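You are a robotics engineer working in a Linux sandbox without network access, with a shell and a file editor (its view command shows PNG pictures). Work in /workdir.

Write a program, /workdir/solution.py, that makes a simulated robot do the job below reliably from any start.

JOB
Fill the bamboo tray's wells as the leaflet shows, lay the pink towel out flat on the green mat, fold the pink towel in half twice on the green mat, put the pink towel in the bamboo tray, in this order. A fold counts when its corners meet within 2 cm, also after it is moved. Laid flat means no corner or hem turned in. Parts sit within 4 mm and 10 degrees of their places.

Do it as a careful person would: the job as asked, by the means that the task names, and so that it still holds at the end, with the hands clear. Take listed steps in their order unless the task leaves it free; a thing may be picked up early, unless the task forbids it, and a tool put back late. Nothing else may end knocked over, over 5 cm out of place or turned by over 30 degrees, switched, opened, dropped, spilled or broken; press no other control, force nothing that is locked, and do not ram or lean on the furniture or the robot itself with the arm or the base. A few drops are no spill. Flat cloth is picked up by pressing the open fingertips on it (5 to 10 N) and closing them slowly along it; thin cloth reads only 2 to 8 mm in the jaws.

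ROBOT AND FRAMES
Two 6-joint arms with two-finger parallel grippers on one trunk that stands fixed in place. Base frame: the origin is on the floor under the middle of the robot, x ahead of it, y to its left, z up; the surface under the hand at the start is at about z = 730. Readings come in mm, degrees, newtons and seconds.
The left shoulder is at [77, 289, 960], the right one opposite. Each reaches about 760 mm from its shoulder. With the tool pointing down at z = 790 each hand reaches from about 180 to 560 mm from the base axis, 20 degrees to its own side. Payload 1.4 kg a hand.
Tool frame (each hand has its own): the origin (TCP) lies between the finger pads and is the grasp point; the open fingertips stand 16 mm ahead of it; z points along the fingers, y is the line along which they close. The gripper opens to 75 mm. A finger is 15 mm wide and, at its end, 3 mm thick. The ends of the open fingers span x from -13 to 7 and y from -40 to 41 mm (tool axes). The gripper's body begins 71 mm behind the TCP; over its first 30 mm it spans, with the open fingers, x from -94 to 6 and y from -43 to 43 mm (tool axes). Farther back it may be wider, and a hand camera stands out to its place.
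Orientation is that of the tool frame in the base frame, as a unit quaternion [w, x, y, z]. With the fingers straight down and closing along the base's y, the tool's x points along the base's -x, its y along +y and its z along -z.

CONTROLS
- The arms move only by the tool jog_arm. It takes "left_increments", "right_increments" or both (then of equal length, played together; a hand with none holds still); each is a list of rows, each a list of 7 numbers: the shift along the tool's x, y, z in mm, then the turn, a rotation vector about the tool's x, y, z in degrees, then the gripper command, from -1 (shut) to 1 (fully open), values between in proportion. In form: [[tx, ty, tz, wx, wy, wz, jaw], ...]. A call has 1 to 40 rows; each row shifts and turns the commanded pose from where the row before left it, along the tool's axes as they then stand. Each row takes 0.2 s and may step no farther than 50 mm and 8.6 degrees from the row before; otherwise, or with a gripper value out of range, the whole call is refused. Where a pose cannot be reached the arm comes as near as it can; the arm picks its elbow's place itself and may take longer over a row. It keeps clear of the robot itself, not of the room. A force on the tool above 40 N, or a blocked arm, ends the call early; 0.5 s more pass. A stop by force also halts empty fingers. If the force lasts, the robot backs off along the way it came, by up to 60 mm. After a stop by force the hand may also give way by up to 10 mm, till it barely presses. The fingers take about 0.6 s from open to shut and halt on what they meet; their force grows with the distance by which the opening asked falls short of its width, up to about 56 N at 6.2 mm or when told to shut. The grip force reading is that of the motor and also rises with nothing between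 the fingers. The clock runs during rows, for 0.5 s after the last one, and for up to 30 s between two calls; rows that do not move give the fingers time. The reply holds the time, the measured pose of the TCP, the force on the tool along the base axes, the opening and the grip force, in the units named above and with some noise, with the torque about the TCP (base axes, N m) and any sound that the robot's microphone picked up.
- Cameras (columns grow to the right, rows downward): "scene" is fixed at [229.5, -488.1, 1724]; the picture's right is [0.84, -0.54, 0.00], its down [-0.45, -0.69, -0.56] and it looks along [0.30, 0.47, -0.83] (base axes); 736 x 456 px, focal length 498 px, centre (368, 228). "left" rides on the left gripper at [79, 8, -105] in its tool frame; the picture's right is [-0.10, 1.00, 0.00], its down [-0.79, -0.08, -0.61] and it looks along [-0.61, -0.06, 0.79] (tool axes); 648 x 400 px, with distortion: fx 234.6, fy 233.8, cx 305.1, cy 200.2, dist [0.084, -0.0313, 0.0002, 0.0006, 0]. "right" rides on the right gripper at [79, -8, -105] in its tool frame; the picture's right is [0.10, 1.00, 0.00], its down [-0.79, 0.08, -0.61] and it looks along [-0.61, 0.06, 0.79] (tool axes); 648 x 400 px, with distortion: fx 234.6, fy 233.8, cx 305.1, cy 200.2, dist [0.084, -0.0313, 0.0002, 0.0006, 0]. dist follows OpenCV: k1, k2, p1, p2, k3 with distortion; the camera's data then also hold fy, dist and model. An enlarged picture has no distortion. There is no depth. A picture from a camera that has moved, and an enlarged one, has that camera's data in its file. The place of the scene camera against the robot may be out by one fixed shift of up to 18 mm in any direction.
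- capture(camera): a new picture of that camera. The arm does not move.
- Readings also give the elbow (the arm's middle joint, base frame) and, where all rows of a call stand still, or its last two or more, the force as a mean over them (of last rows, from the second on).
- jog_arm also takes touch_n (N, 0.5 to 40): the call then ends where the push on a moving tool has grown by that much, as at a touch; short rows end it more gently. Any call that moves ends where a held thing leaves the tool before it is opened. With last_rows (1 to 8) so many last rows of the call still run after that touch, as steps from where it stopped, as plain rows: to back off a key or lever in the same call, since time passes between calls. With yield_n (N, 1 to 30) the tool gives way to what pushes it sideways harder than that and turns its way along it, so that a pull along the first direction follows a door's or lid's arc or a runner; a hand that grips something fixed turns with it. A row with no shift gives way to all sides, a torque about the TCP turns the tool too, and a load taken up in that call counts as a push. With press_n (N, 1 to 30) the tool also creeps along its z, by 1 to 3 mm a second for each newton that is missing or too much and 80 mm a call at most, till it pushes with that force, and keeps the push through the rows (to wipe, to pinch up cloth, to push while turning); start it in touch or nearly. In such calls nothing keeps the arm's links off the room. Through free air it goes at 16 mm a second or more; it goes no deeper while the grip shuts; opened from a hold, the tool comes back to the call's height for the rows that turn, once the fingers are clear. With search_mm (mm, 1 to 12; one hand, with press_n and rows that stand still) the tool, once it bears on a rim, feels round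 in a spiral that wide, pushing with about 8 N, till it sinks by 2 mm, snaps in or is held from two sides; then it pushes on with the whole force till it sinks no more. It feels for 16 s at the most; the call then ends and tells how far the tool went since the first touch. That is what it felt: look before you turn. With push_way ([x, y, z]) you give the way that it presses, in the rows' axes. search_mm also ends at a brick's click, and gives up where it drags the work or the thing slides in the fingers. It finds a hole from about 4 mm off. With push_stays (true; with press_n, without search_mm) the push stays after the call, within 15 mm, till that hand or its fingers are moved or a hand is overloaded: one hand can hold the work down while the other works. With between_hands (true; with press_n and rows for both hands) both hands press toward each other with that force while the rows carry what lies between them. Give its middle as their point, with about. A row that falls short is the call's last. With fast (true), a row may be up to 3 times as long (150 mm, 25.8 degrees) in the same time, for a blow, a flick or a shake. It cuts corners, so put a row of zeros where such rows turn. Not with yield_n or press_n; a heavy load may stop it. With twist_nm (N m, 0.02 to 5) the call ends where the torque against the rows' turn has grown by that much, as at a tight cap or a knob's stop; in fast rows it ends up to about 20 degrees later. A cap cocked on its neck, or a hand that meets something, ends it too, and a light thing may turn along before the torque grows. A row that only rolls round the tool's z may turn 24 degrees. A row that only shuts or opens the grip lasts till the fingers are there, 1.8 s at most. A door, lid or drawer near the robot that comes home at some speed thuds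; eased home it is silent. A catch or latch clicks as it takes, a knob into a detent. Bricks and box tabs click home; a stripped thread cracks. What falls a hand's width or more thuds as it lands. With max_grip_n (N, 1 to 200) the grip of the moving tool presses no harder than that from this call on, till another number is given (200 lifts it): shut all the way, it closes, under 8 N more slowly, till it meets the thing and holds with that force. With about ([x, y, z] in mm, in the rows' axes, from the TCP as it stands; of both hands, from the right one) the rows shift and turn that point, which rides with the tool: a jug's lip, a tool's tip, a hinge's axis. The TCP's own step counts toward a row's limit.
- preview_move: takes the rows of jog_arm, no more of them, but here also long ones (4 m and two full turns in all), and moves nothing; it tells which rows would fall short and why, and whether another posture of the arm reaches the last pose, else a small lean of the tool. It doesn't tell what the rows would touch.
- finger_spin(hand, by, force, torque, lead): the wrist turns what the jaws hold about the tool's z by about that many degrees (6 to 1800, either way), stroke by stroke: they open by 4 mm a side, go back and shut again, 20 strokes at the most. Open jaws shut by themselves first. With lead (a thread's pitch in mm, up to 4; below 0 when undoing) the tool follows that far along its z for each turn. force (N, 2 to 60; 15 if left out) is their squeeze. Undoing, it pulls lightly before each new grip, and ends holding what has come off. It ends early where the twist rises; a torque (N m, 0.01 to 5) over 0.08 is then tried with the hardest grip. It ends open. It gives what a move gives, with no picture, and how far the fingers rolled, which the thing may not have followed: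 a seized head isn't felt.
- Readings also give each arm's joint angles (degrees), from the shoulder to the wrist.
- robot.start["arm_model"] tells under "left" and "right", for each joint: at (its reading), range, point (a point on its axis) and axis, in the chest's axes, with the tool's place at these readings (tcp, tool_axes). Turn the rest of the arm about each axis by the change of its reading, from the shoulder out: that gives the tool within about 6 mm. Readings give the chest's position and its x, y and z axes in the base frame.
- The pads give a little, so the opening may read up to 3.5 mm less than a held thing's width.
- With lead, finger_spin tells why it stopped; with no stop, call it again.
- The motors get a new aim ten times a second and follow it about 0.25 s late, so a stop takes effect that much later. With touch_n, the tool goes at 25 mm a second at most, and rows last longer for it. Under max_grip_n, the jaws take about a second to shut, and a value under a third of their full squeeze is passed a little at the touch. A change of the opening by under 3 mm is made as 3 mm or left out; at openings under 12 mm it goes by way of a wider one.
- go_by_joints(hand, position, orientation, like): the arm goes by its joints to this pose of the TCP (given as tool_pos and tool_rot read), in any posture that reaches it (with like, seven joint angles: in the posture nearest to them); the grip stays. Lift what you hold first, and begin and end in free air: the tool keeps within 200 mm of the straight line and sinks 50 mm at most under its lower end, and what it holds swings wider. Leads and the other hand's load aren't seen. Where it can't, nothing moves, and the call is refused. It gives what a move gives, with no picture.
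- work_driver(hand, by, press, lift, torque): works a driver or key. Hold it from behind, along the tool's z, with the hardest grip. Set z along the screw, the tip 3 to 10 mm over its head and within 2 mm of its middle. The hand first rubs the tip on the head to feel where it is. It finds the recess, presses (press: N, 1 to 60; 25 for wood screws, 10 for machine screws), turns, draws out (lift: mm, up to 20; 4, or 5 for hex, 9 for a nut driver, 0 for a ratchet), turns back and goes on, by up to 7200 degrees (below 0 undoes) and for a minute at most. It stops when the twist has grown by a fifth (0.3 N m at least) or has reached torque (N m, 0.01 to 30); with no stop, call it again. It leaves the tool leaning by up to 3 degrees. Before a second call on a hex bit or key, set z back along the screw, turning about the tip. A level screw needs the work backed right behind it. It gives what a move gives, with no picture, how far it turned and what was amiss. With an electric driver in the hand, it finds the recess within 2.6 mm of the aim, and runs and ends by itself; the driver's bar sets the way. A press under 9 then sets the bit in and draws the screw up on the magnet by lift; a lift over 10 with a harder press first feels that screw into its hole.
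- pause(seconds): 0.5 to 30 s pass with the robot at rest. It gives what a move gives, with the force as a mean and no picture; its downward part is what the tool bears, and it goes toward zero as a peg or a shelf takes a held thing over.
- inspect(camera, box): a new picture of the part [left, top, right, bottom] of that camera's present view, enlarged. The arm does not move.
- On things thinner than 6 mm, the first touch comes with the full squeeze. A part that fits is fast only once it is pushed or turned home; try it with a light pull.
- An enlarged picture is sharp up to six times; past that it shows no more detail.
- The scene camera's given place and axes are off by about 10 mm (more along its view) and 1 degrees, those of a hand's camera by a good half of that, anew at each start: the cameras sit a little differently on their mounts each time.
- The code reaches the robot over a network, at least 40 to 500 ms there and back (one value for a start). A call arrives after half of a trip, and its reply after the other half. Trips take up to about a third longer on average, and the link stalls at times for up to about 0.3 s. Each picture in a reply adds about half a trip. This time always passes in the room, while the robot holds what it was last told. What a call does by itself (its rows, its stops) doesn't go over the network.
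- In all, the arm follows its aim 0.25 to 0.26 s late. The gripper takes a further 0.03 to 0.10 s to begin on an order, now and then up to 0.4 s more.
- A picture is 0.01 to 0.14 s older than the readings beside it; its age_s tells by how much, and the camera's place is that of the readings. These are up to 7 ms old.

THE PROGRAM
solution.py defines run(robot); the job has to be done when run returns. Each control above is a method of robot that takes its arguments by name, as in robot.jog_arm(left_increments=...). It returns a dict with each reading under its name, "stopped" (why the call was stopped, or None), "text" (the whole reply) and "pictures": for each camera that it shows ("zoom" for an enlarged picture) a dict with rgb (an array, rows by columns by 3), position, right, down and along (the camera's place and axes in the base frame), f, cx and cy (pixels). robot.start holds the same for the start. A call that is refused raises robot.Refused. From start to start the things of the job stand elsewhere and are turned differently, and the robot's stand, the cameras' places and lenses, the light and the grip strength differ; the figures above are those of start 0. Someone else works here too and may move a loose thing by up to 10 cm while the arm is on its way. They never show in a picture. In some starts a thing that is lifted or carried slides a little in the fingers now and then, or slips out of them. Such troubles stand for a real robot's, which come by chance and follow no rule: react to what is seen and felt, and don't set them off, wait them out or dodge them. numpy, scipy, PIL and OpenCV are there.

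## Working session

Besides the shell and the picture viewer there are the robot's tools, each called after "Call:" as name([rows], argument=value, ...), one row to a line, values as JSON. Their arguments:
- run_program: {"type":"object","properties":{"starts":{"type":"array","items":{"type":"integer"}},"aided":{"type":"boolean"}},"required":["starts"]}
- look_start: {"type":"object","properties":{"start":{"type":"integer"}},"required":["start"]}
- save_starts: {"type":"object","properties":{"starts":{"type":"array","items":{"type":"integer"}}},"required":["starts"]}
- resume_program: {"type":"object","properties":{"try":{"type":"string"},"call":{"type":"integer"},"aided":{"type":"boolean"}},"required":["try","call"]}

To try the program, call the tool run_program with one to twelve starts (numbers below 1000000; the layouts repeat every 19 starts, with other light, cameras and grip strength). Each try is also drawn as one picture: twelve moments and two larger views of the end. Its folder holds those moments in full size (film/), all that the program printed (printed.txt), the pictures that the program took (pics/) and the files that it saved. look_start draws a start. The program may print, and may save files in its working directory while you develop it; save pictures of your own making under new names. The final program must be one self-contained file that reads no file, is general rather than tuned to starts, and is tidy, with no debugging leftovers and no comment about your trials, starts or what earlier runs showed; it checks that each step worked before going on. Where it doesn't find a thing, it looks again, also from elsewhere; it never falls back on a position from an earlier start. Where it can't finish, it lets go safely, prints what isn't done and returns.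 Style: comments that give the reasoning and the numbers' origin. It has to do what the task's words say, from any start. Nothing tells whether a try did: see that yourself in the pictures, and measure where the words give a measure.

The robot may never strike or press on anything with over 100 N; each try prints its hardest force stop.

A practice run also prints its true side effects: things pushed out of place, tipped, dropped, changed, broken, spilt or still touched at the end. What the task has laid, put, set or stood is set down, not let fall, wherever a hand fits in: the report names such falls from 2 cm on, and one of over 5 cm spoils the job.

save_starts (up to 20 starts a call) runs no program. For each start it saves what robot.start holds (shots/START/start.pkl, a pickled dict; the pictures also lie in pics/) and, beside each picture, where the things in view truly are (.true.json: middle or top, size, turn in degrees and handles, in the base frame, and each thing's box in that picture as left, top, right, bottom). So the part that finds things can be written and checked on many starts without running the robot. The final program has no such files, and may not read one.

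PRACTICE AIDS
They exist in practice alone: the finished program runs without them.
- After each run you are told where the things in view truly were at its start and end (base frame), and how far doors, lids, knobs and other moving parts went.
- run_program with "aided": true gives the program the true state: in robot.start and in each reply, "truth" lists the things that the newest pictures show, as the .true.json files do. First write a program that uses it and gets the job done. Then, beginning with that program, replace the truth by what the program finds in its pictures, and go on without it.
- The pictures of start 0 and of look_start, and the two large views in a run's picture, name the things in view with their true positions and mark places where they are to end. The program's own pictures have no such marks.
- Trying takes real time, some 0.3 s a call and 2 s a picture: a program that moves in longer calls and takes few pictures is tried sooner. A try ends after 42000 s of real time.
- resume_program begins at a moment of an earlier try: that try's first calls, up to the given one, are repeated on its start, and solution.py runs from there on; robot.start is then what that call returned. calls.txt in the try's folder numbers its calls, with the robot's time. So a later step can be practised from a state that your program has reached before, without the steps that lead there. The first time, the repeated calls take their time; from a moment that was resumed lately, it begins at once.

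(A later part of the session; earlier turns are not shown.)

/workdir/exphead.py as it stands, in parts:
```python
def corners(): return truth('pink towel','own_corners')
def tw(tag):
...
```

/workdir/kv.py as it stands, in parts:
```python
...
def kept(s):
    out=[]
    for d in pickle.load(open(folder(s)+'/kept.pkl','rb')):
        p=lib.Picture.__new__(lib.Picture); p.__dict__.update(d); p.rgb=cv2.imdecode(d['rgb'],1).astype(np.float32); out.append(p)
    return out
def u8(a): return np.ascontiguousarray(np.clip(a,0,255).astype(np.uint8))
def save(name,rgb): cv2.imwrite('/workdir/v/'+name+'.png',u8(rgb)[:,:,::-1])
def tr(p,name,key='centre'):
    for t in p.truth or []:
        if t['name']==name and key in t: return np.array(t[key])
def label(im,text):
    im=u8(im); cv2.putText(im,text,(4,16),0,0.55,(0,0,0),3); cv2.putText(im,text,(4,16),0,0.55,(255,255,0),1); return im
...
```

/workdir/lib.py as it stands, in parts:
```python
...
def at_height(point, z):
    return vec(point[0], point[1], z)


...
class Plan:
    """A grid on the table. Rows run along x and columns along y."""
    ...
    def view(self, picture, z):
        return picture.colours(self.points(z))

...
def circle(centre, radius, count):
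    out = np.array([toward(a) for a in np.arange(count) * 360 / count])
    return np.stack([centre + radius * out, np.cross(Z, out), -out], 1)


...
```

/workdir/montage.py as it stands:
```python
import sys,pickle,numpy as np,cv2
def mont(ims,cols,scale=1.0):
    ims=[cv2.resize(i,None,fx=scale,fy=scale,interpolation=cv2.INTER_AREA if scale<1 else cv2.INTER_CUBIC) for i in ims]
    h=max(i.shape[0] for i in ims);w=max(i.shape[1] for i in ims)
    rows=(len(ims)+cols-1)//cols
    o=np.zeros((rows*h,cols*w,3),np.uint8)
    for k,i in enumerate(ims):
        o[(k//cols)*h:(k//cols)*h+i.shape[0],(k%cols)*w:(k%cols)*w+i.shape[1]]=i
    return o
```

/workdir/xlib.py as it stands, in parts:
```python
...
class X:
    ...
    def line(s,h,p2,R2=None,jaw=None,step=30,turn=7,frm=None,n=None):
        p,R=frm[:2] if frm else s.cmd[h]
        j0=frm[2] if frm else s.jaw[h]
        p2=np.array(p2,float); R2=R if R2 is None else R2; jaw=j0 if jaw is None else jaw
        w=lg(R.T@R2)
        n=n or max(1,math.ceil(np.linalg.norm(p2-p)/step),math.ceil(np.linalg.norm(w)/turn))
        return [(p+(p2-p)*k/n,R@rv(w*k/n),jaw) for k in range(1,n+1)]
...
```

Call:
run_program(starts=[15,9], aided=true)

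```text
start 15: the program ran to its end; ended at 341 s after 160 calls; force stops 0; side effects: none; picture: runs/070_start15/film.png
truly, at the start (base frame, mm): base coat bottle middle [435.0, -405.0, 772.0], turned -90.0 degrees; colour coat bottle middle [370.0, -355.0, 772.0], turned -90.0 degrees; gloss coat bottle middle [305.0, -305.0, 772.0], turned -90.0 degrees; nail oil bottle middle [440.0, -305.0, 772.0], turned -90.0 degrees; sanding block middle [300.0, -403.0, 772.0], turned -90.0 degrees; pink towel middle [484.0, 207.0, 755.0], its own corners [[554.0, 289.0, 733.0], [438.0, 221.0, 733.0], [368.0, 155.0, 733.0], [628.0, 228.0, 733.0]], 26% lying open; green mat top [510.0, -35.0, 730.0], turned 90.0 degrees; bamboo tray top [373.0, -355.0, 735.0], turned -90.0 degrees; bamboo tray middle [400.0, -355.0, 743.0], turned -90.0 degrees; swatch stick middle [474.0, -568.0, 748.0], turned 89.0 degrees; swatch stick middle [508.0, -568.0, 748.0], turned 90.0 degrees
truly, at the end (base frame, mm): base coat bottle middle [435.0, -405.0, 772.0], turned -90.0 degrees; colour coat bottle middle [370.0, -355.0, 772.0], turned -90.0 degrees; gloss coat bottle middle [305.0, -305.0, 772.0], turned -90.0 degrees; nail oil bottle middle [440.0, -305.0, 772.0], turned -90.0 degrees; sanding block middle [300.0, -403.0, 772.0], turned -90.0 degrees; pink towel middle [328.0, 245.0, 742.0], its own corners [[395.0, 350.0, 736.0], [396.0, 337.0, 745.0], [361.0, 358.0, 737.0], [399.0, 337.0, 738.0]], 27% lying open; green mat top [510.0, -35.0, 730.0], turned 90.0 degrees; bamboo tray top [373.0, -355.0, 735.0], turned -90.0 degrees; bamboo tray middle [400.0, -355.0, 743.0], turned -90.0 degrees; swatch stick middle [474.0, -568.0, 748.0], turned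 89.0 degrees; swatch stick middle [508.0, -568.0, 748.0], turned 90.0 degrees; swatch stick middle [541.0, -568.0, 748.0], turned 91.0 degrees; stick rest middle [560.0, -570.0, 737.0], turned -90.0 degrees; swatch stick middle [579.0, -568.0, 748.0], turned 89.0 degrees

start 9: the program ran to its end; ended at 734 s after 345 calls; force stops 0; side effects: none; picture: runs/070_start9/film.png
truly, at the start (base frame, mm): base coat bottle middle [435.0, -355.0, 772.0], turned -90.0 degrees; colour coat bottle middle [370.0, -305.0, 772.0], turned -90.0 degrees; gloss coat bottle middle [305.0, -255.0, 772.0], turned -90.0 degrees; nail oil bottle middle [440.0, -255.0, 772.0], turned -90.0 degrees; sanding block middle [300.0, -353.0, 772.0], turned -90.0 degrees; pink towel middle [430.0, 200.0, 755.0], its own corners [[479.0, 296.0, 733.0], [383.0, 202.0, 733.0], [327.0, 128.0, 733.0], [563.0, 257.0, 733.0]], 27% lying open; green mat top [510.0, 15.0, 730.0], turned 90.0 degrees; bamboo tray top [373.0, -305.0, 735.0], turned -90.0 degrees; swatch stick middle [474.0, -518.0, 748.0], turned 89.0 degrees; swatch stick middle [508.0, -518.0, 748.0], turned 90.0 degrees; bamboo tray middle [400.0, -305.0, 743.0], turned -90.0 degrees; swatch stick middle [541.0, -518.0, 748.0], turned 91.0 degrees; stick rest middle [560.0, -520.0, 737.0], turned -90.0 degrees; swatch stick middle [579.0, -518.0, 748.0], turned 89.0 degrees; swatch stick middle [613.0, -518.0, 748.0], turned 90.0 degrees; fan stand middle [525.0, -735.0, 762.0], turned -90.0 degrees
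truly, at the end (base frame, mm): base coat bottle middle [435.0, -355.0, 772.0], turned -90.0 degrees; colour coat bottle middle [370.0, -305.0, 772.0], turned -90.0 degrees; gloss coat bottle middle [305.0, -255.0, 772.0], turned -90.0 degrees; nail oil bottle middle [440.0, -255.0, 772.0], turned -90.0 degrees; sanding block middle [300.0, -353.0, 772.0], turned -90.0 degrees; pink towel middle [382.0, 170.0, 734.0], its own corners [[530.0, 357.0, 736.0], [484.0, 72.0, 738.0], [225.0, -10.0, 754.0], [271.0, 383.0, 736.0]], 87% lying open; green mat top [510.0, 15.0, 730.0], turned 90.0 degrees; bamboo tray top [373.0, -305.0, 735.0], turned -90.0 degrees; bamboo tray middle [400.0, -305.0, 743.0], turned -90.0 degrees
EXC Trouble('the towel does not come to lie as it should')
```

```bash
cd /workdir && ./last 2 'SHEET|F1| Q |PINCH|PAIR|TOW |SPAN|shift|Error|Trouble|File|real' 170
```

```text
== 070_start15
#24 25s SHEET 0 area 30 L [175. 214.] W [148. 183.] gaps [13.  9. 11. 23.] wav 40.7 mid [488. 191.] dir 45
#25 27s TOW left [383.1 151.  730. ] [ 290.3 -135.3  730. ]
#27 31s shift [-2  0] 0.5 0.7
#30 37s PINCH left pressed [ 1.7 -0.2  3.3] w 43.7 corner2 [-21.  -4.   3.]
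#32 41s PINCH left shut [ 3.  -0.6  3.6] w 5.1 corner2 [-24.  -3.  10.]
#42 59s SHEET 0 area 60 L [250. 385.] W [194. 255.] gaps [ 9. 17. 14. 13.] wav 31.9 mid [403.  34.] dir 42
#42 59s PAIR 18.6 [591.8  53.5 735. ] [ 274.2 -147.6  735. ] [25.0, 5.0]
#45 63s shift [ 3 -2] 0.1 0.7
#49 70s PINCH left pressed [-1.6  0.9  6.8] w 44.1 corner3 [19.  1.  4.]
#50 74s PINCH left shut [ 3.9 -1.8  7.7] w 3.1 corner3 [21.  6.  9.]
#53 77s shift [6 5] 2.4 0.7
#56 83s PINCH right pressed [-0.   1.7  4.9] w 44.1 corner2 [-25. -14.   3.]
#57 91s PINCH right shut [3.1 5.8 4. ] w 5.1 corner2 [-26.  -5.   2.]
#61 98s SPAN 328.2 326.0 {'left': 2.7, 'right': 5.1}
#70 131s SHEET 0 area 102 L [376. 409.] W [244. 276.] gaps [ 6. 15.  3. 11.] wav 28.0 mid [379. 146.] dir 94
#70 131s PAIR 106.0 [492.6 354.  735. ] [498.1 -53.8 735. ] [0.0, 0.0]
#73 136s shift [2 1] 0.0 0.7
#77 143s PINCH left pressed [-2.6 -1.3  2.7] w 44.1 corner0 [16.  4.  3.]
#78 151s PINCH left shut [-3.9 -1.6  2.9] w 5.5 corner0 [16.  4. 13.]
#81 157s shift [12  9] 0.4 0.7
#88 172s SHEET 0 area 103 L [382. 405.] W [250. 268.] gaps [ 3.  9.  2. 10.] wav 26.4 mid [379. 148.] dir 93
#88 172s PAIR 107.1 [491.2 357.2 735. ] [508.6 -43.1 735. ] [0.0, 10.0]
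#91 177s shift [2 1] 0.0 0.7
#94 183s PINCH left pressed [-0.5  0.1  2.4] w 44.1 corner0 [12.  4.  5.]
#95 190s PINCH left shut [-2.  -1.3  2.6] w 3.9 corner0 [14.  5. 12.]
#98 196s shift [8 4] 0.3 0.7
#102 203s PINCH right pressed [1.1 1.5 0. ] w 44.1 corner1 [-17.   6.   3.]
#103 211s PINCH right shut [2.6 2.9 0.7] w 3.1 corner1 [-18.   2.   9.]
#107 218s SPAN 343.7 326.0 {'left': 3.9, 'right': 2.7}
#116 239s SHEET 0 area 114 L [412. 415.] W [273. 276.] gaps [1. 8. 3. 2.] wav 5.5 mid [378. 174.] dir 94
#119 248s shift [-1  1] 0.5 0.5
#121 253s PINCH left pressed [0.  1.2 2.9] w 49.9 corner3 [ -9. 123.   6.]
#122 260s PINCH left shut [-0.9  3.7  3.4] w 5.5 corner3 [-11. 110.   4.]
#125 265s shift [1 0] 0.7 0.6
#128 271s PINCH right pressed [1.7 0.3 1.1] w 49.9 corner2 [ -14. -126.    3.]
#129 278s PINCH right shut [ 3.1 -0.1  1. ] w 5.9 corner2 [ -18. -101.    3.]
#141 301s SHEET 1 area 57 L [425. 409.] W [132. 137.] gaps [5. 7. 2. 5.] wav 5.5 mid [323. 136.] dir 89
#141 301s F1 -7 -32
#141 301s F1 -13 4
#144 306s shift [-1 -1] 1.7 0.6
#148 312s PINCH left pressed [-2.3  0.2  6.6] w 53.8 corner2 [ 27. -40.   8.]
#149 315s PINCH left shut [-4.2  1.6  6.7] w 7.4 corner2 [ 27. -18.   8.]
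#153 324s Q down (0, 0, 7) (-12, 4, 11) (-66, -27, 33) (-73, 0, 38) max 73
#160 341s SHEET 2 area 31 L [208. 212.] W [146. 146.] gaps [ 3.  6. 11. 10.] wav 6.3 mid [328. 241.] dir 95
#160 341s Q seen (0, 0, 6) (11, -33, 7) (-13, 3, 8) (-13, 0, 15) max 43
#160 341s real time 730.2
== 070_start9
#24 28s SHEET 0 area 30 L [162. 231.] W [156. 186.] gaps [23. 15. 13. 26.] wav 36.4 mid [422. 189.] dir 55
#25 30s TOW left [327.2 125.3 730. ] [ 291.6 -135.2  730. ]
#27 32s shift [-2  2] 0.2 0.7
#30 38s PINCH left pressed [ 3.8 -0.1  4. ] w 44.0 corner2 [-18.  -4.   3.]
#31 45s PINCH left shut [ 4.3 -0.1  3.8] w 5.6 corner2 [-18.  -1.   3.]
#41 71s SHEET 0 area 63 L [212. 405.] W [252. 240.] gaps [ 9. 19. 12.  9.] wav 35.0 mid [390.  66.] dir 49
#41 71s PAIR 28.6 [572.3 109.8 735. ] [ 279. -146.  735.] [15.0, 5.0]
#44 76s shift [ 1 -1] 0.2 0.7
#47 81s PINCH left pressed [ 0.7 -0.   3.1] w 44.0 corner3 [13.  1.  3.]
#48 89s PINCH left shut [3.3 0.2 4. ] w 5.9 corner3 [16.  5.  4.]
#51 92s shift [ 3 12] 3.7 0.7
#58 108s SHEET 0 area 64 L [237. 402.] W [228. 241.] gaps [ 5. 22.  9.  9.] wav 38.0 mid [389.  58.] dir 51
#58 108s PAIR 34.7 [576.3 120.9 735. ] [ 283.1 -146.6  735. ] [15.0, 10.0]
#61 114s shift [12  0] 2.0 0.7
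#65 119s SHEET 0 area 64 L [241. 400.] W [223. 242.] gaps [ 8. 21.  9.  9.] wav 38.2 mid [389.  57.] dir 52
#65 119s PAIR 35.8 [576.2 119.2 735. ] [ 283.  -146.7  735. ] [15.0, 10.0]
#68 124s shift [12 -3] 0.8 0.7
#72 130s SHEET 0 area 64 L [240. 401.] W [225. 242.] gaps [ 6. 21.  8.  9.] wav 38.5 mid [389.  58.] dir 52
#72 130s PAIR 32.8 [576.1 117.  735. ] [ 282.9 -146.5  735. ] [15.0, 10.0]
#75 135s shift [ 4 -1] 0.1 0.7
#78 140s PINCH left pressed [ 3.   0.1 -1. ] w 44.0 corner3 [12.  4.  3.]
#79 144s PINCH left shut [ 4.4  3.  -0.5] w 2.8 corner3 [15. -1.  4.]
#82 147s shift [ 1 11] 2.9 0.7
#84 152s PINCH right pressed [1.  0.8 9.2] w 44.0 corner2 [-20. -16.   3.]
#85 155s PINCH right shut [2.9 0.5 4.8] w 0.0 corner2 [-22.  -8.   1.]
#93 166s SHEET 0 area 66 L [248. 403.] W [219. 242.] gaps [11. 35.  5.  8.] wav 39.7 mid [392.  56.] dir 51
#93 166s PAIR 35.6 [584.1 121.5 735. ] [ 286.  -141.1  735. ] [20.0, 12.0]
#96 171s shift [0 0] 0.1 0.7
#99 177s PINCH left pressed [2.3 0.  4.1] w 43.7 corner3 [14.  2.  3.]
#100 184s PINCH left shut [4.8 2.9 4.3] w 5.3 corner3 [14. -0.  9.]
#103 187s shift [10 -1] 1.0 0.7
#106 193s PINCH right pressed [1.2 1.1 4.5] w 43.7 corner2 [-15. -14.   3.]
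#107 200s PINCH right shut [2.7 5.8 4.3] w 7.4 corner2 [-15.  -7.   4.]
#111 207s SPAN 340.9 326.0 {'left': 2.5, 'right': 5.6}
#122 229s SHEET 0 area 102 L [415. 322.] W [273. 285.] gaps [ 6.  7.  4. 11.] wav 44.6 mid [374. 171.] dir 83
#122 229s PAIR 57.8 [255.3 364.6 735. ] [232.3 -55.6 735. ] [0.0, 6.0]
#125 239s shift [-5  1] 0.3 0.7
#128 245s PINCH left pressed [2.7 1.4 5.6] w 43.4 corner3 [17.  6.  4.]
#129 253s PINCH left shut [4.1 0.8 3.7] w 5.0 corner3 [20.  7.  3.]
#132 257s shift [12 12] 11.1 0.7
#141 280s SHEET 0 area 102 L [416. 323.] W [280. 278.] gaps [ 9. 11.  1. 13.] wav 50.2 mid [370. 171.] dir 83
#141 280s PAIR 55.4 [253.8 364.9 735. ] [224.9 -50.7 735. ] [0.0, 6.0]
#144 289s shift [-3  1] 0.1 0.7
#148 296s PINCH left pressed [0.7 1.  6.4] w 44.0 corner3 [15.  1.  3.]
#149 303s PINCH left shut [3.5 0.6 3.6] w 5.3 corner3 [18.  1.  6.]
#152 307s shift [12 12] 10.7 0.7
#161 324s SHEET 0 area 102 L [415. 327.] W [280. 276.] gaps [ 9. 11.  1. 13.] wav 49.5 mid [369. 172.] dir 82
#161 324s PAIR 49.1 [254.9 366.2 735. ] [219.5 -45.6 735. ] [0.0, 12.0]
#164 334s shift [-3  3] 0.1 0.7
#167 340s PINCH left pressed [0.7 0.2 5.4] w 44.0 corner3 [15.  3.  5.]
#168 343s PINCH left shut [3.3 0.2 3.3] w 3.7 corner3 [16.  5.  9.]
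#171 347s shift [12 12] 9.9 0.7
#180 370s SHEET 0 area 102 L [415. 327.] W [280. 275.] gaps [ 9. 10.  1. 12.] wav 49.6 mid [368. 172.] dir 82
#180 370s PAIR 46.0 [256.  366.4 735. ] [223.8 -46.4 735. ] [0.0, 6.0]
#183 379s shift [-3  3] 0.2 0.7
#187 386s PINCH left pressed [2.  2.3 6.5] w 43.7 corner3 [15.  5.  5.]
#188 389s PINCH left shut [3.2 1.5 3.4] w 3.7 corner3 [17. -1.  7.]
#191 393s shift [12 12] 10.7 0.7
#200 411s SHEET 0 area 103 L [416. 329.] W [282. 273.] gaps [ 9. 11.  1. 12.] wav 47.3 mid [369. 172.] dir 82
#200 411s PAIR 42.9 [257.5 369.8 735. ] [219.3 -44.1 735. ] [0.0, 12.0]
#203 419s shift [-2  1] 0.1 0.7
#206 424s PINCH left pressed [ 1.1  0.  15. ] w 43.7 corner3 [-17.  -2.   6.]
#207 428s PINCH left shut [0.8 1.3 6.4] w 0.0 corner3 [-15.   3.   1.]
#219 445s SHEET 0 area 103 L [419. 327.] W [281. 276.] gaps [ 9. 12.  2. 12.] wav 49.7 mid [368. 173.] dir 82
#219 445s PAIR 43.0 [257.  370.1 735. ] [217.4 -44.7 735. ] [0.0, 12.0]
#222 453s shift [-2  1] 0.2 0.7
#225 458s PINCH left pressed [ 0.2  0.8 15.7] w 43.7 corner3 [-15.  -3.   5.]
#226 462s PINCH left shut [-0.8  1.3  6.8] w 0.0 corner3 [-14.   1.   1.]
#236 476s SHEET 0 area 103 L [417. 328.] W [280. 276.] gaps [ 8. 12.  1. 13.] wav 48.6 mid [368. 173.] dir 82
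#236 476s PAIR 58.9 [254.5 369.7 735. ] [218.6 -44.3 735. ] [0.0, 12.0]
#239 486s shift [-2  2] 0.1 0.7
#243 492s PINCH left pressed [-1.1 -0.9  5.8] w 43.7 corner3 [15.  2.  3.]
#244 494s PINCH left shut [ 1.6 -0.2  4. ] w 2.8 corner3 [17. -3.  7.]
#247 498s shift [12 12] 10.0 0.7
#256 526s SHEET 0 area 103 L [416. 329.] W [281. 275.] gaps [ 9. 11.  1. 12.] wav 48.6 mid [368. 173.] dir 82
#256 526s PAIR 57.4 [255.  371.8 735. ] [215.9 -41.2 735. ] [0.0, 12.0]
#259 535s shift [-2  2] 0.1 0.7
#263 541s PINCH left pressed [-1.3 -0.7  6. ] w 44.6 corner3 [15.  1.  5.]
#264 544s PINCH left shut [2.7 0.2 3.7] w 2.8 corner3 [18.  3.  7.]
#267 548s shift [12 12] 10.5 0.7
#276 571s SHEET 0 area 103 L [415. 332.] W [281. 271.] gaps [ 8. 11.  2. 11.] wav 46.2 mid [368. 174.] dir 82
#276 571s PAIR 58.5 [257.1 375.3 735. ] [214.  -36.5 735. ] [0.0, 12.0]
#279 579s shift [-1  1] 0.4 0.7
#282 585s PINCH left pressed [ 3.7  0.8 16.7] w 44.0 corner3 [-18.  -8.   5.]
#283 588s PINCH left shut [4.4 2.  6.6] w 0.0 corner3 [-17.  -7.   1.]
#293 608s SHEET 0 area 103 L [412. 333.] W [281. 273.] gaps [ 7. 10.  2. 11.] wav 44.0 mid [368. 174.] dir 82
#293 608s PAIR 59.5 [252.2 373.9 735. ] [215.5 -38.1 735. ] [0.0, 12.0]
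#296 617s shift [-2  2] 0.0 0.7
#299 623s PINCH left pressed [3.2 2.4 7.2] w 44.0 corner3 [14.  9.  3.]
#300 630s PINCH left shut [ 4.2 -0.2  4. ] w 5.3 corner3 [16. 12.  2.]
#303 634s shift [12 12] 9.6 0.7
#312 657s SHEET 0 area 102 L [412. 333.] W [280. 271.] gaps [ 6. 11.  0. 10.] wav 45.1 mid [366. 175.] dir 83
#312 657s PAIR 43.1 [254.3 372.2 735. ] [215.1 -37.9 735. ] [0.0, 12.0]
#315 666s shift [-2  2] 0.1 0.7
#319 673s PINCH left pressed [0.2 0.5 6.8] w 44.0 corner3 [17.  2.  4.]
#320 680s PINCH left shut [3.1 0.7 3.8] w 5.6 corner3 [19.  2.  6.]
#323 684s shift [12 12] 9.7 0.7
#332 703s SHEET 0 area 102 L [414. 332.] W [280. 271.] gaps [ 7. 12.  1. 11.] wav 46.9 mid [366. 175.] dir 82
#332 703s PAIR 36.7 [254.6 372.6 735. ] [213.2 -36.7 735. ] [0.0, 17.0]
#335 712s shift [-2  2] 0.3 0.7
#338 718s PINCH left pressed [1.5 1.7 5.7] w 44.0 corner3 [17.  3.  5.]
#339 725s PINCH left shut [ 3.4 -0.2  3.5] w 5.6 corner3 [19. -1.  9.]
#342 729s shift [12 12] 9.6 0.7
  File "solution.py", line 2117, in run
  File "solution.py", line 2113, in run
  File "solution.py", line 2054, in fold_towel
    raise Trouble("the towel does not come to lie as it should")
<run_path>.Trouble: the towel does not come to lie as it should
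#345 734s real time 1114.0
```

```bash
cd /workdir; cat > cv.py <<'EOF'
"""cloth views: cv.py runs [cols] [scale] [max]"""
from kv import *
from lib import *
ims=[]
for r in sys.argv[1].split(','):
    K=kept(r); n=0
    for i,p in enumerate(K):
        if p.tag!='cloth': continue
        n+=1
        if len(sys.argv)>4 and str(n) not in sys.argv[4].split(','): continue
        mid=(p.outline.max(0)+p.outline.min(0))/2; pl=Plan(mid[:2]-(210,270),mid[:2]+(210,270),1); im=pl.view(p,735)
        if K[i-2].tag=='look':
            o=pl.view(K[i-2],735); m=im.max(-1)<6; im[m]=o[m]
        im=u8(im); px=lambda q:np.int32((q[...,:2]-pl.low)[...,::-1])
        cv2.polylines(im,[px(p.outline)],True,(255,255,0))
        for t in p.tips: cv2.line(im,px(t[0]),px(t[0]+20*t[1]),(0,0,255),2)
        C=tr(p,'pink towel','own_corners')
        im=u8(im[::-1,::-1]); f=lambda q:(np.array([540,420])-px(q)).tolist()
        if C is not None:
            C=C+at_height(p.state[36:39],0)-at_height(tr(p,'green mat','top'),0)
            for k,q in enumerate(C): cv2.circle(im,f(q),3,(255,0,0),-1); cv2.putText(im,str(k),f(q),0,.7,(255,255,255),2)
        sc=float(sys.argv[3]) if len(sys.argv)>3 else .7
        ims.append(label(cv2.resize(im,None,fx=sc,fy=sc,interpolation=cv2.INTER_AREA),f'{r.split("start")[-1]} #{p.n} {p.area/1000:.0f}'))
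save('b',mont(ims,int(sys.argv[2]) if len(sys.argv)>2 else 4))
EOF
python cv.py 070_start15,070_start9 4 .7 1,2,3,4,5,6,7; cat kv.py
```

```text
"""kept.pkl viewer: kv.py run [sel] [cols] [width]; sel = tag names or indices (comma list, a:b ranges)"""
import sys,pickle,glob,numpy as np,cv2
import lib
from montage import mont
def folder(s):
    g=sorted(glob.glob('/workdir/runs/*'+s)) if not s[0].isdigit() or '_' not in s else sorted(glob.glob('/workdir/runs/'+s))
    return g[-1]
def kept(s):
    out=[]
    for d in pickle.load(open(folder(s)+'/kept.pkl','rb')):
        p=lib.Picture.__new__(lib.Picture); p.__dict__.update(d); p.rgb=cv2.imdecode(d['rgb'],1).astype(np.float32); out.append(p)
    return out
def u8(a): return np.ascontiguousarray(np.clip(a,0,255).astype(np.uint8))
def save(name,rgb): cv2.imwrite('/workdir/v/'+name+'.png',u8(rgb)[:,:,::-1])
def tr(p,name,key='centre'):
    for t in p.truth or []:
        if t['name']==name and key in t: return np.array(t[key])
def label(im,text):
    im=u8(im); cv2.putText(im,text,(4,16),0,0.55,(0,0,0),3); cv2.putText(im,text,(4,16),0,0.55,(255,255,0),1); return im
def select(K,sel):
    idx=[]
    for s in sel.split(','):
        if ':' in s: idx+=list(range(len(K)))[slice(*[int(x) if x else None for x in s.split(':')])]
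        elif s.lstrip('-').isdigit(): idx.append(int(s)%len(K))
        else: idx+=[i for i,p in enumerate(K) if p.tag.startswith(s)]
    return sorted(set(idx))
if __name__=='__main__':
    K=kept(sys.argv[1])
    if len(sys.argv)<3: print(' '.join(f'{i}:{p.tag}#{p.n}' for i,p in enumerate(K))); sys.exit()
    idx=select(K,sys.argv[2]); cols=int(sys.argv[3]) if len(sys.argv)>3 else 3; w=int(sys.argv[4]) if len(sys.argv)>4 else 500
    save('a',mont([label(cv2.resize(K[i].rgb,None,fx=w/K[i].rgb.shape[1],fy=w/K[i].rgb.shape[1],interpolation=cv2.INTER_AREA),f'{i} {K[i].tag} #{K[i].n}') for i in idx],cols))
```

View /workdir/v/b.png

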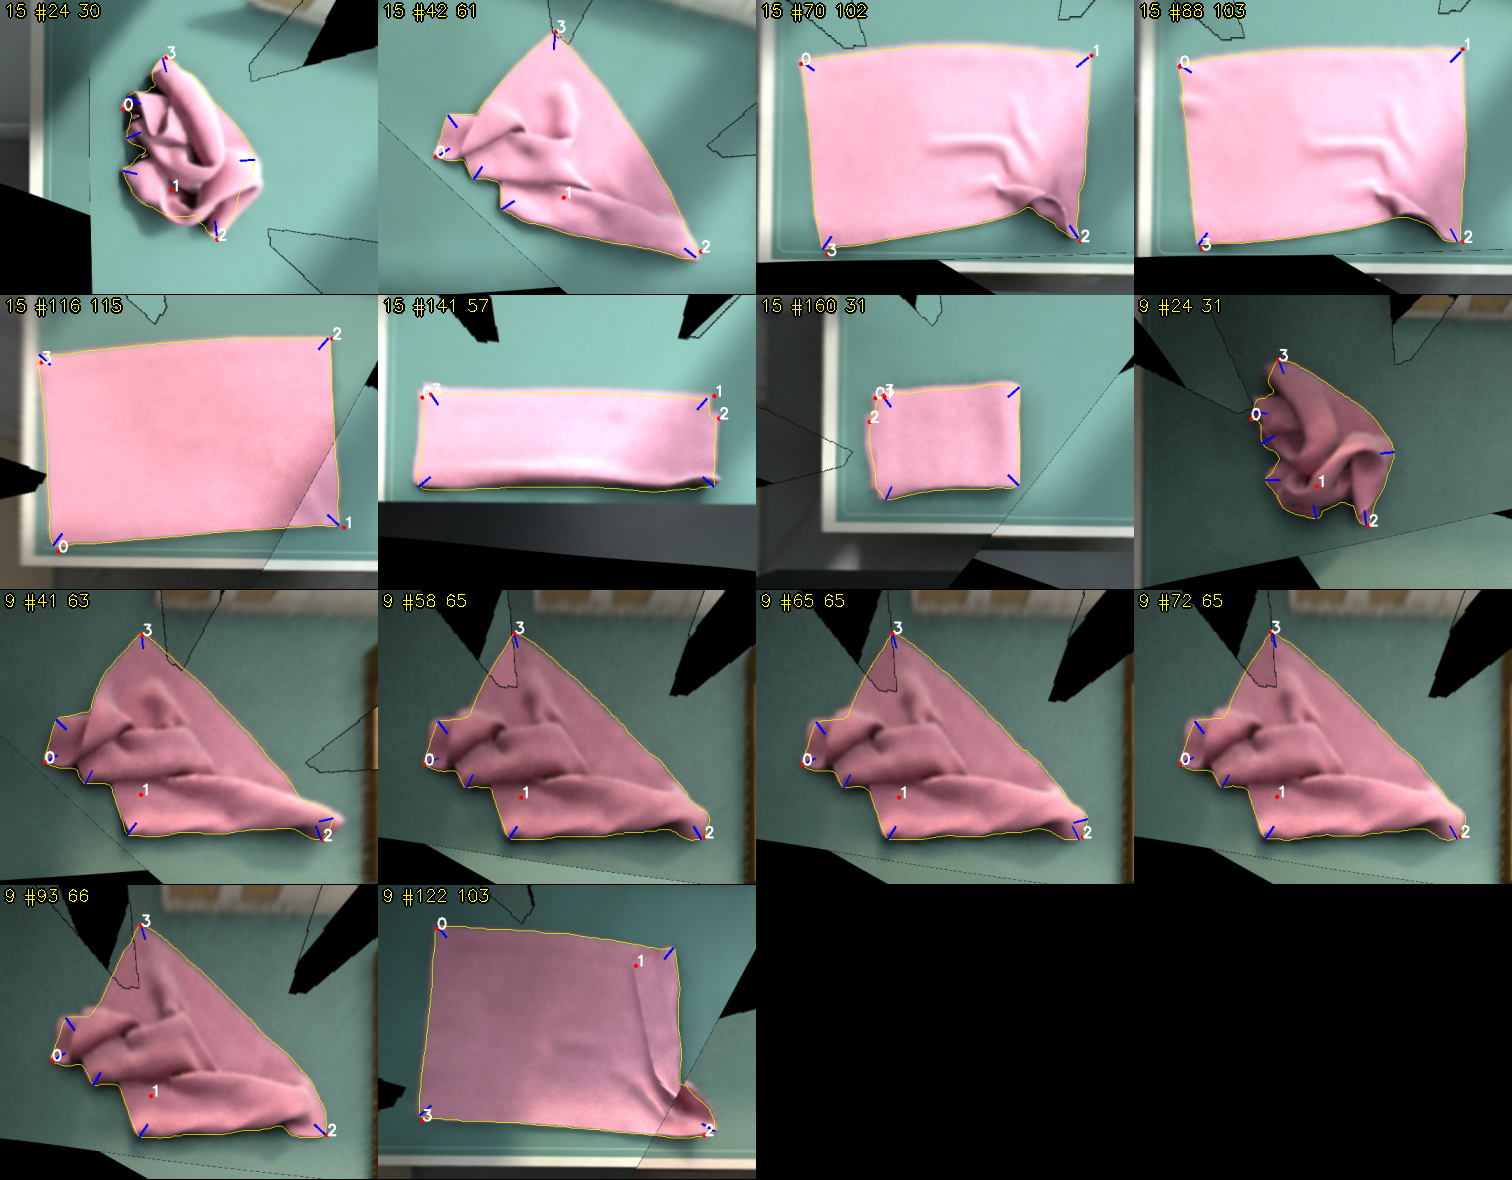

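```bash
cd /workdir && ./lg 070_start15 '^#(5[89]|6[0-5]|10[4-9]|11[0-1]|13[0-8]) ' 260 | grep -v shift; python kv.py 070_start15
```

```text
#59 93s   jog 6  l [575.3, 60.6, 783.6] F[-0.2, 0.5, -1.8] w3.1 g53.9 r [289.6, -121.3, 795.9] F[-0.1, 0.2, -1.7] w5.1 g13.7 
#60 97s   jog 17  l [428.3, 320.0, 1039.2] F[2.7, -1.7, -0.3] w2.7 g53.5 r [420.5, -14.1, 1034.6] F[-3.8, -2.5, -2.8] w5.1 g14.4 
#61 98s   jog 10 {'touch_n': 5} l [427.8, 318.7, 1039.0] F[-2.8, -1.1, -2.4] w2.7 g54.2 r [420.9, -13.0, 1033.5] F[-3.4, -2.4, -3.5] w5.1 g14.1 ["stopped in row 3 (right hand): the force on the tool changed by as much as was asked; the commanded pose now lies 
#61 98s SPAN 328.2 326.0 {'left': 2.7, 'right': 5.1}
#61 98s TOWEL taut [[405, 356, 780], [477, -3, 802], [410, -29, 1017], [447, 314, 1008]] 0.15 top 1034.0 sides [366, 226, 345, 235] [452, 379]
#62 100s   jog 11  l [577.2, 315.3, 1024.9] F[-3.9, -0.5, -3.2] w2.3 g53.4 r [569.1, -17.9, 1028.4] F[0.4, -0.2, 1.3] w5.1 g14.2 
#63 105s   jog 20  l [268.4, 317.6, 756.7] F[-0.4, 0.4, 4.0] w2.3 g54.3 r [268.4, -6.8, 757.8] F[-0.9, -2.2, 1.9] w5.1 g14.0 
#63 105s TOWEL laid [[494, 364, 734], [505, -52, 734], [262, -29, 746], [295, 318, 746]] 0.79 top 760.0 sides [416, 244, 348, 204] [456, 425]
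#64 121s   jog 3  l [267.6, 316.8, 755.5] F[1.2, -0.4, 0.6] w36.3 g0.0 r [266.7, -8.2, 756.6] F[-0.2, -0.5, 0.8] w36.3 g0.0 
#65 123s   jog 8  l [263.6, 326.5, 815.4] F[0.5, 0.1, -1.6] w36.3 g0.1 r [260.4, -10.1, 814.8] F[0.4, -0.1, -1.8] w36.3 g0.0 
#105 212s   jog 6  l [481.0, 349.2, 788.8] F[0.6, -0.3, -0.6] w3.9 g53.7 r [514.8, -20.2, 792.2] F[0.1, 1.1, -1.1] w3.1 g54.4 
#106 217s   jog 20  l [427.9, 328.8, 1033.5] F[0.9, -2.5, -1.6] w3.9 g54.2 r [420.1, -26.4, 1047.4] F[-3.9, -0.5, -2.1] w3.1 g54.3 
#107 218s   jog 8 {'touch_n': 5} l [427.8, 325.7, 1033.1] F[0.3, -2.2, 0.1] w3.9 g54.0 r [418.0, -24.6, 1046.2] F[-4.3, -1.5, -3.0] w2.7 g53.4 ["stopped in row 3 (right hand): the force on the tool changed by as much as was asked; the commanded pose now lies o
#107 218s SPAN 343.7 326.0 {'left': 3.9, 'right': 2.7}
#107 218s TOWEL taut [[444, 311, 1033], [413, -34, 1032], [378, -34, 776], [422, 373, 774]] 0.12 top 1033.0 sides [346, 258, 409, 267] [435, 481]
#108 221s   jog 11  l [575.3, 321.3, 1024.9] F[-3.9, -0.7, -1.9] w3.9 g54.2 r [570.3, -24.7, 1029.1] F[-3.6, -1.4, -1.0] w2.7 g53.9 
#109 225s   jog 20  l [275.4, 328.7, 755.7] F[-0.4, -2.9, 5.8] w3.9 g53.6 r [266.7, -13.2, 760.3] F[-1.0, 0.1, 2.1] w2.7 g54.4 
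#109 225s TOWEL laid [[294, 314, 755], [266, -28, 750], [528, -20, 733], [492, 396, 735]] 0.87 top 755.0 sides [343, 262, 417, 215] [408, 480]
#110 227s   jog 3  l [274.8, 330.4, 754.6] F[2.0, 0.0, -0.4] w35.9 g0.0 r [264.9, -19.2, 758.8] F[-0.8, -1.0, 0.3] w35.9 g0.1 
#111 229s   jog 8  l [270.8, 339.2, 814.1] F[0.5, 0.0, -1.1] w35.9 g0.1 r [257.6, -24.8, 817.1] F[2.0, 1.2, -0.5] w35.9 g0.1 
#131 280s   jog 5  l [368.5, 379.0, 782.3] F[0.7, -0.7, -2.5] w5.1 g7.7 r [401.9, -9.9, 782.2] F[2.3, 2.4, -1.2] w5.5 g7.3 
#132 283s   jog 12  l [369.7, 381.0, 904.4] F[0.5, 0.1, -1.9] w5.1 g7.8 r [402.5, -10.7, 903.3] F[-0.5, -0.1, -1.6] w5.5 g8.1 
#133 286s   jog 10  l [496.8, 344.9, 904.2] F[-4.7, 0.0, -1.1] w5.1 g8.2 r [498.0, -41.8, 911.9] F[-4.7, -2.5, -1.4] w5.5 g7.1 
#134 289s   jog 16  l [271.5, 345.5, 754.7] F[0.0, -1.0, 1.9] w5.1 g7.6 r [251.3, -47.6, 761.4] F[-1.5, -0.1, 1.7] w5.5 g6.9 
#135 291s   jog 3  l [273.1, 345.2, 755.1] F[-1.2, -0.2, 0.6] w40.2 g0.0 r [251.9, -48.7, 760.7] F[0.5, 0.6, -0.8] w40.6 g0.0 
#136 293s   jog 8  l [270.6, 348.1, 815.3] F[0.5, -1.1, -0.8] w40.2 g0.1 r [240.7, -48.0, 819.8] F[-0.1, 0.0, -2.7] w40.6 g0.0 
#137 294s   jog 5  l [270.2, 346.8, 890.1] F[0.3, -0.7, -0.5] w40.2 g0.0 r [242.3, -47.9, 893.8] F[1.0, -0.3, -1.1] w40.6 g0.1 
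#138 299s   jog 19  l [304.9, 139.6, 939.1] F[-2.5, 1.2, -1.6] w74.9 g0.1 r [258.7, -398.8, 984.3] F[1.2, -0.2, 0.8] w40.6 g0.0 
0:survey#20 1:survey#20 2:survey#20 3:survey#20 4:survey#20 5:survey#20 6:survey#20 7:survey#20 8:look#22 9:look#24 10:cloth#24 11:look#27 12:shut#33 13:look#40 14:look#42 15:cloth#42 16:look#45 17:shut#51 18:look#53 19:shut#58 20:look#68 21:look#70 22:cloth#70 23:look#73 24:shut#79 25:look#81 26:look#86 27:look#88 28:cloth#88 29:look#91 30:shut#96 31:look#98 32:shut#104 33:look#114 34:look#116 35:cloth#116 36:look#119 37:shut#123 38:look#125 39:shut#130 40:look#139 41:look#141 42:cloth#141 43:look#144 44:shut#150 45:look#158 46:look#160 47:cloth#160
```

```bash
cd /workdir && python kv.py 070_start15 39,40,41,43,45,46 3 520; grep -E 'SPAN|span|taut' runs/013_start15/log.txt | cut -c1-200 | head; grep -E 'touch_n' runs/013_start15/log.txt | cut -c1-160 | tail -3
```

```text
#61 88s SPAN 320.6 {'left': 2.7, 'right': 5.9}
#62 88s TOWEL taut [[419, 216, 743], [458, -146, 772], [474, -133, 1001], [465, 181, 995]] 0.15 top 1014.0 sides [365, 229, 314, 258] [437, 395]
#94 143s SPAN 368.9 {'left': 3.9, 'right': 3.5}
#95 143s TOWEL taut [[451, 206, 1002], [457, -156, 997], [471, -172, 751], [440, 232, 754]] 0.12 top 1011.0 sides [362, 246, 405, 249] [454, 458]
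#61 88s   jog 14 {'touch_n': 5} l [431.5, 186.4, 1003.9] F[-3.6, -0.1, -1.2] w2.7 g54.8 r [440.6, -129.9, 1009.1] F[-0.7, 1.3, 0.3] w5.9 g39.7 ["stopped in row 
#94 143s   jog 9 {'touch_n': 5} l [437.4, 209.2, 1012.8] F[0.1, -0.5, 1.0] w3.9 g53.9 r [438.4, -155.8, 1013.9] F[1.1, 1.5, 1.0] w3.5 g54.2 ["stopped in row 6 (
```

View /workdir/v/a.png

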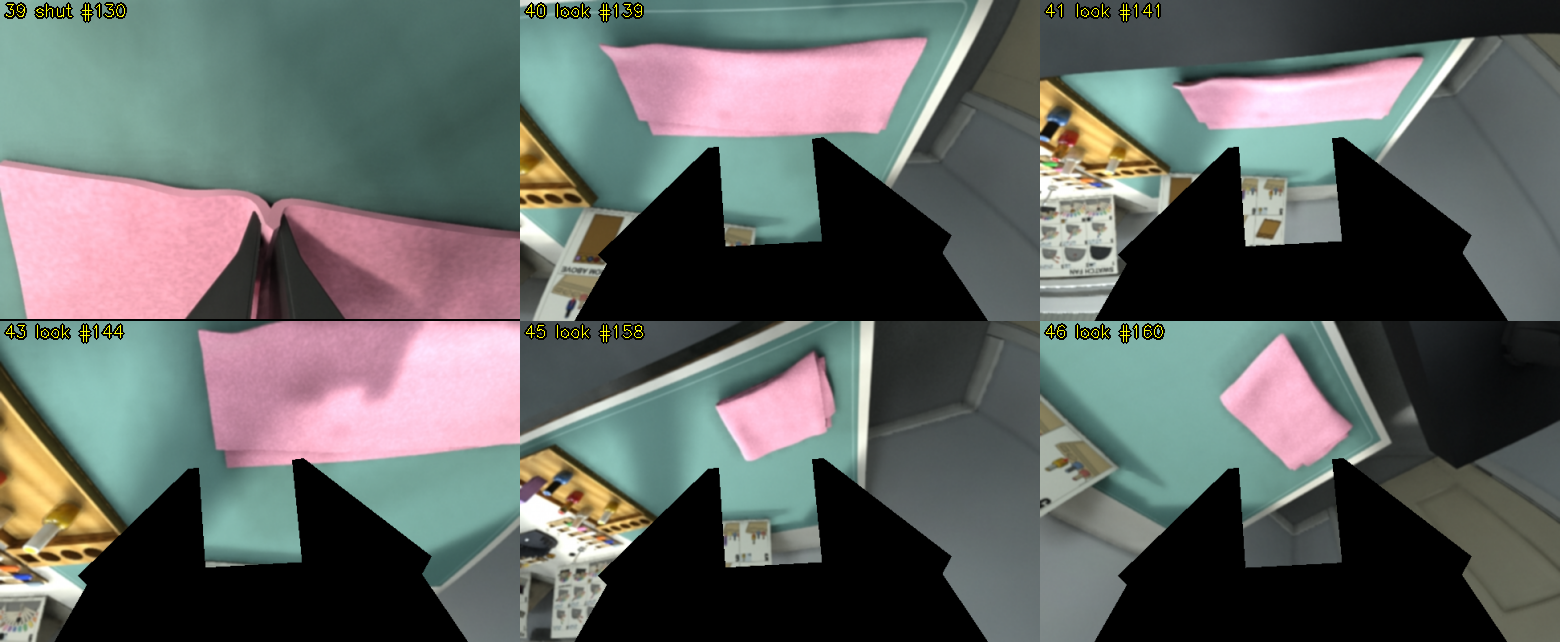

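```bash
cd /workdir && ls -la --time-style=full-iso runs/070_start15/log.txt runs/070_start9/log.txt solution.py | awk '{print $7,$9}'; sed -n 1,137p p1_base.py | grep -n -A8 -E '^def (attitude|leaning|toward|circle|straight|ramp)'; grep -n -E '^(def|class) |^    def ' p2_see.py
```

```text
09:25:55.080508283 runs/070_start15/log.txt
09:32:19.792526674 runs/070_start9/log.txt
09:13:24.402879882 solution.py
44:def toward(angle):
45-    return vec(math.cos(math.radians(angle)), math.sin(math.radians(angle)), 0)
46-
47-
48-def wrap(angle, period=360.0):
49-    return (angle + period / 2) % period - period / 2
50-
51-
52:def ramp(x, zero, one):
53-    """0 at `zero`, 1 at `one`, linear between and flat outside."""
54-    return np.clip((x - zero) / (one - zero), 0, 1)
55-
56-
57-def turn(rotation_vector):
58-    return cv2.Rodrigues(np.radians(np.asarray(rotation_vector, float)))[0]
59-
60-
--
72:def attitude(heading, pitch=0.0, roll=0.0):
73-    """Tool axes with the fingers down and the hand's camera looking toward `heading`; then the
74-    fingertips are swung forward by `pitch` and toward the tool's +y by `roll`."""
75-    return turn(Z * heading) @ turn(Y * -pitch) @ turn(X * roll) @ np.diag([-1.0, 1.0, -1.0])
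76-
77-
78:def leaning(rotation, way, angle):
79-    """`rotation` with the fingertips swung by `angle` toward the level direction `way`."""
80-    return turn(np.cross(unit(at_height(way, 0)), Z) * angle) @ rotation
81-
82-
83-def to_base(pose, points):
84-    """Points given in a flat frame (x, y, yaw) on the table, in the base frame."""
85-    return np.asarray(points, float) @ turn(Z * pose[2]).T + at_height(pose, 0)
86-
13:class Picture:
16:    def __init__(self, data, hand=None):
26:    def project(self, points):
36:    def rays(self, pixels):
45:    def on_level(self, pixels, z):
50:    def holds(self, pixels, margin=2):
53:    def sample(self, pixels):
58:    def colours(self, points):
61:    def hand_mask(self, opening):
71:def chroma(rgb):
79:def is_mat(rgb):
84:def is_wood(rgb):
89:def is_pale(rgb):
94:def is_pink(rgb):
100:def gain(brighter, darker):
104:def mat_border(inside, outside):
108:def is_woody(rgb):
114:def tray_border(inside, outside):
118:def well_border(inside, outside):
123:def find_borders(picture, pixels, normals, reach, border):
139:def outline_normals(picture, outline):
148:class Plan:
151:    def __init__(self, low, high, cell):
156:    def points(self, z):
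159:    def view(self, picture, z):
162:    def share(self, pictures, z, tests):
169:    def best_placement(self, layers, radius, yaws):
186:def in_box(u, v, half_u, half_v):
205:def straight(start, end, inward, spacing):
212:def circle(centre, radius, count):
217:def mat_outline():
224:def tray_outline(eye):
237:def wells_outline(numbers):
245:def placed(outline, pose):
254:def largest_part(mask):
259:def find_mat(pictures, yaws):
266:    def within(u, v):
269:    def around(u, v):
272:    def edge(u, v):
278:def find_tray(pictures):
284:    def within(u, v):
287:    def around(u, v):
296:def find_leaflet(pictures):
309:def find_fingertips(pictures):
332:class Calibration:
341:    def __init__(self, start):
354:    def mat(self):
358:    def tray(self):
361:    def offsets(self, hand, state=None):
365:    def camera_in_tool(self, hand, state=None):
370:    def take(self, data, hand):
379:    def pose(self, picture, state=None):
386:    def forget(self, part, spread, value=None):
393:    def loosen_tray(self, distance=0.7):
397:    def _slopes(self, picture, state, measure):
412:    def fit_fingertips(self, picture, tips):
429:    def _edges(self, picture, state, widest):
459:    def observe(self, *pictures):
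```

```bash
cd /workdir && sed -n '/^class Calibration/,/^def find_fingertips/p' p2_see.py | head -270
```

```text
class Calibration:
    # Per hand: joint offsets, the camera's shift and turn on its mount, and the joints' play at
    # the latest picture. The spreads are those that fitting many views of the mat gives.
    SPREAD = vec(1, 1, 1, 1.2, 2, 3, 7, 7, 12, 0.6, 0.6, 0.6, 0.1, 0.12, 0.15, 0.25, 0.25, 0.25)
    FIRST = {"left": 0, "right": 18}
    MAT, TRAY = slice(36, 39), slice(39, 42)
    # The corner of an open fingertip that shows uppermost in the hand's camera, in tool axes.
    TIPS = np.array([(7.0, -39.0, 15.0), (7.0, 39.0, 15.0)])

    def __init__(self, start):
        self.state = np.zeros(42)
        self.state[self.TRAY] = (-5000, 0, 0)  # out of all pictures until it is found
        self.cov = np.diag(np.r_[self.SPREAD, self.SPREAD, np.ones(6)] ** 2)
        self.empty_wells = set(range(len(WELL_U)))  # a filled well's rim is hidden
        self.mount = {}
        for hand in HANDS:
            camera = Picture(start["pictures"][hand])
            axes = from_quaternion(start[hand + "_tool_rot"])
            self.mount[hand] = ((camera.place - start[hand + "_tool_pos"]) @ axes,
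                                axes.T @ camera.axes)

    @property
    def mat(self):
        return self.state[self.MAT]

    @property
    def tray(self):
        return self.state[self.TRAY]

    def offsets(self, hand, state=None):
        mine = (self.state if state is None else state)[self.FIRST[hand]:]
        return mine[:6] + mine[12:18]

    def camera_in_tool(self, hand, state=None):
        mine = (self.state if state is None else state)[self.FIRST[hand]:]
        place, axes = self.mount[hand]
        return place + axes @ mine[6:9], axes @ turn(mine[9:12])

    def take(self, data, hand):
        """A Picture from a hand's camera, with the joint angles that its stated place implies."""
        picture = Picture(data, hand)
        place, axes = self.mount[hand]
        tool = picture.axes @ axes.T
        picture.joints = inverse(hand, picture.place - tool @ place, tool)
        self.pose(picture)
        return picture

    def pose(self, picture, state=None):
        """Gives the picture the camera and tool pose that the state implies."""
        picture.tool = forward(picture.hand, picture.joints + self.offsets(picture.hand, state))
        place, axes = self.camera_in_tool(picture.hand, state)
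        picture.place = picture.tool[0] + picture.tool[1] @ place
        picture.axes = picture.tool[1] @ axes

    def forget(self, part, spread, value=None):
        """Starts a part of the state afresh, with no ties to the rest."""
        self.cov[part, :] = self.cov[:, part] = 0
        self.cov[part, part] = np.diag(vec(*spread) ** 2)
        if value is not None:
            self.state[part] = value

    def loosen_tray(self, distance=0.7):
        """The tray is light, so since the last picture it may have been nudged by this much."""
        self.cov[self.TRAY, self.TRAY] += np.diag((distance * vec(1, 1, 0.3)) ** 2)

    def _slopes(self, picture, state, measure):
        """A measure of the picture and its derivatives by the state."""
        first = self.FIRST[picture.hand]
        self.pose(picture, state)
        value = measure(state)
        slopes = np.zeros((len(value), len(state)))
        for k in [*range(first, first + 12), *range(36, 42)]:
            nudged = state.copy()
            nudged[k] += 0.01
            self.pose(picture, nudged)
            slopes[:, k] = (measure(nudged) - value) / 0.01
        slopes[:, first + 12:first + 18] = slopes[:, first:first + 6]
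        self.pose(picture, state)
        return value, slopes

    def fit_fingertips(self, picture, tips):
        """Places the camera on its mount so that the fingertips show where they were seen."""
        def misfit(_):
            return (picture.project(picture.tool[0] + self.TIPS @ picture.tool[1].T) - tips).ravel()

        state, prior = self.state.copy(), np.linalg.inv(self.cov)
        noise = 0.4 * picture.focal[0] / 140  # 0.4 mm at the fingertips' distance
        for _ in range(4):
            value, slopes = self._slopes(picture, state, misfit)
            cov = np.linalg.inv(prior + slopes.T @ slopes / noise**2)
            state -= cov @ (slopes.T @ value / noise**2 + prior @ (state - self.state))
        change = state - self.state
        if change @ prior @ change > 40:
            return False
        self.state, self.cov = state, cov
        return True

    def _edges(self, picture, state, widest):
        """The outline points found in the picture within `widest` pixels of where the state puts
        them: which outline each is on, how far off it is, how far it was sought, and its slopes."""
        self.pose(picture, state)
        outlines = [mat_outline(), tray_outline(from_base(state[self.TRAY], picture.place)),
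                    wells_outline(self.empty_wells)]
        kinds = np.repeat(range(3), [len(o) for o in outlines])

        def rows(s):
            return np.vstack([placed(o, s[part]) for o, part
                              in zip(outlines, (self.MAT, self.TRAY, self.TRAY))])

        now = rows(state)
        pixels, normals = outline_normals(picture, now)
        _, slopes = self._slopes(picture, state,
                                 lambda s: (picture.project(rows(s)[:, 0]) * normals).sum(1))
        spread = np.sqrt(((slopes @ self.cov) * slopes).sum(1))
        # Never more than 60 mm away, or the leaflet's foot would pass for the mat's far edge.
        limit = abs(((picture.project(now[:, 0] + 60 * now[:, 2]) - pixels) * normals).sum(1))
        reach = np.clip(np.minimum(3.5 * spread, limit), 3, widest)
        # The wells look alike, so they wait until the search cannot stray to the next one.
        usable = picture.holds(pixels, 4) & ((kinds < 2) | (widest <= 6))
        found, shift = np.zeros(len(kinds), bool), np.zeros(len(kinds))
        for kind, border in enumerate((mat_border, tray_border, well_border)):
            some = usable & (kinds == kind)
            if some.any():
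                found[some], shift[some] = find_borders(picture, pixels[some], normals[some],
                                                        reach[some], border)
        return kinds[found], shift[found], reach[found], slopes[found]

    def observe(self, *pictures):
        """Fits the outlines of the mat, the tray and the wells to whole pictures, and keeps what
        that teaches if it is plausible. Gives how many points of each outline fitted. One picture
        is fitted finely; several at once are for a start from afar, and share one play."""
        for first in {self.FIRST[picture.hand] for picture in pictures}:
            self.forget(slice(first + 12, first + 18), self.SPREAD[12:], 0)
        state, prior = self.state.copy(), np.linalg.inv(self.cov)
        single = len(pictures) == 1
        # Neighbouring points err together, hence 1.5 pixels a point though each is good to 0.2.
        noise, fit = (1.5, 1.0) if single else (5.0, 2.0)
        for widest in (45, 25, 12, 6, 3, 3) if single else (45, 45, 30, 20, 12, 6, 4):
            kinds, shift, reach, slopes = map(np.concatenate, zip(
                *[self._edges(picture, state, widest) for picture in pictures]))
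            step, scale = np.zeros(len(state)), np.maximum(reach / 6, 0.6 * fit)
            for softer in (4, 2, 1, 1):  # points far off (shadows, things in front) count little
                weight = 1 / (1 + ((shift - slopes @ step) / (softer * scale)) ** 2) / noise**2
                cov = np.linalg.inv(prior + slopes.T @ (slopes * weight[:, None]))
                step = cov @ (slopes.T @ (weight * shift) - prior @ (state - self.state))
            state += step
        fitted = np.bincount(kinds[abs(shift - slopes @ step) < fit], minlength=3)
        change = state - self.state
        note("observe", len(pictures), fitted, len(kinds), round(change @ prior @ change, 1))  # DEV
        if change @ prior @ change < (60 if single else 120) and fitted.sum() >= 0.65 * len(kinds):
            self.state, self.cov = state, (cov + cov.T) / 2
        else:
            fitted[:] = 0
        for picture in pictures:
            self.pose(picture)
        return fitted
```

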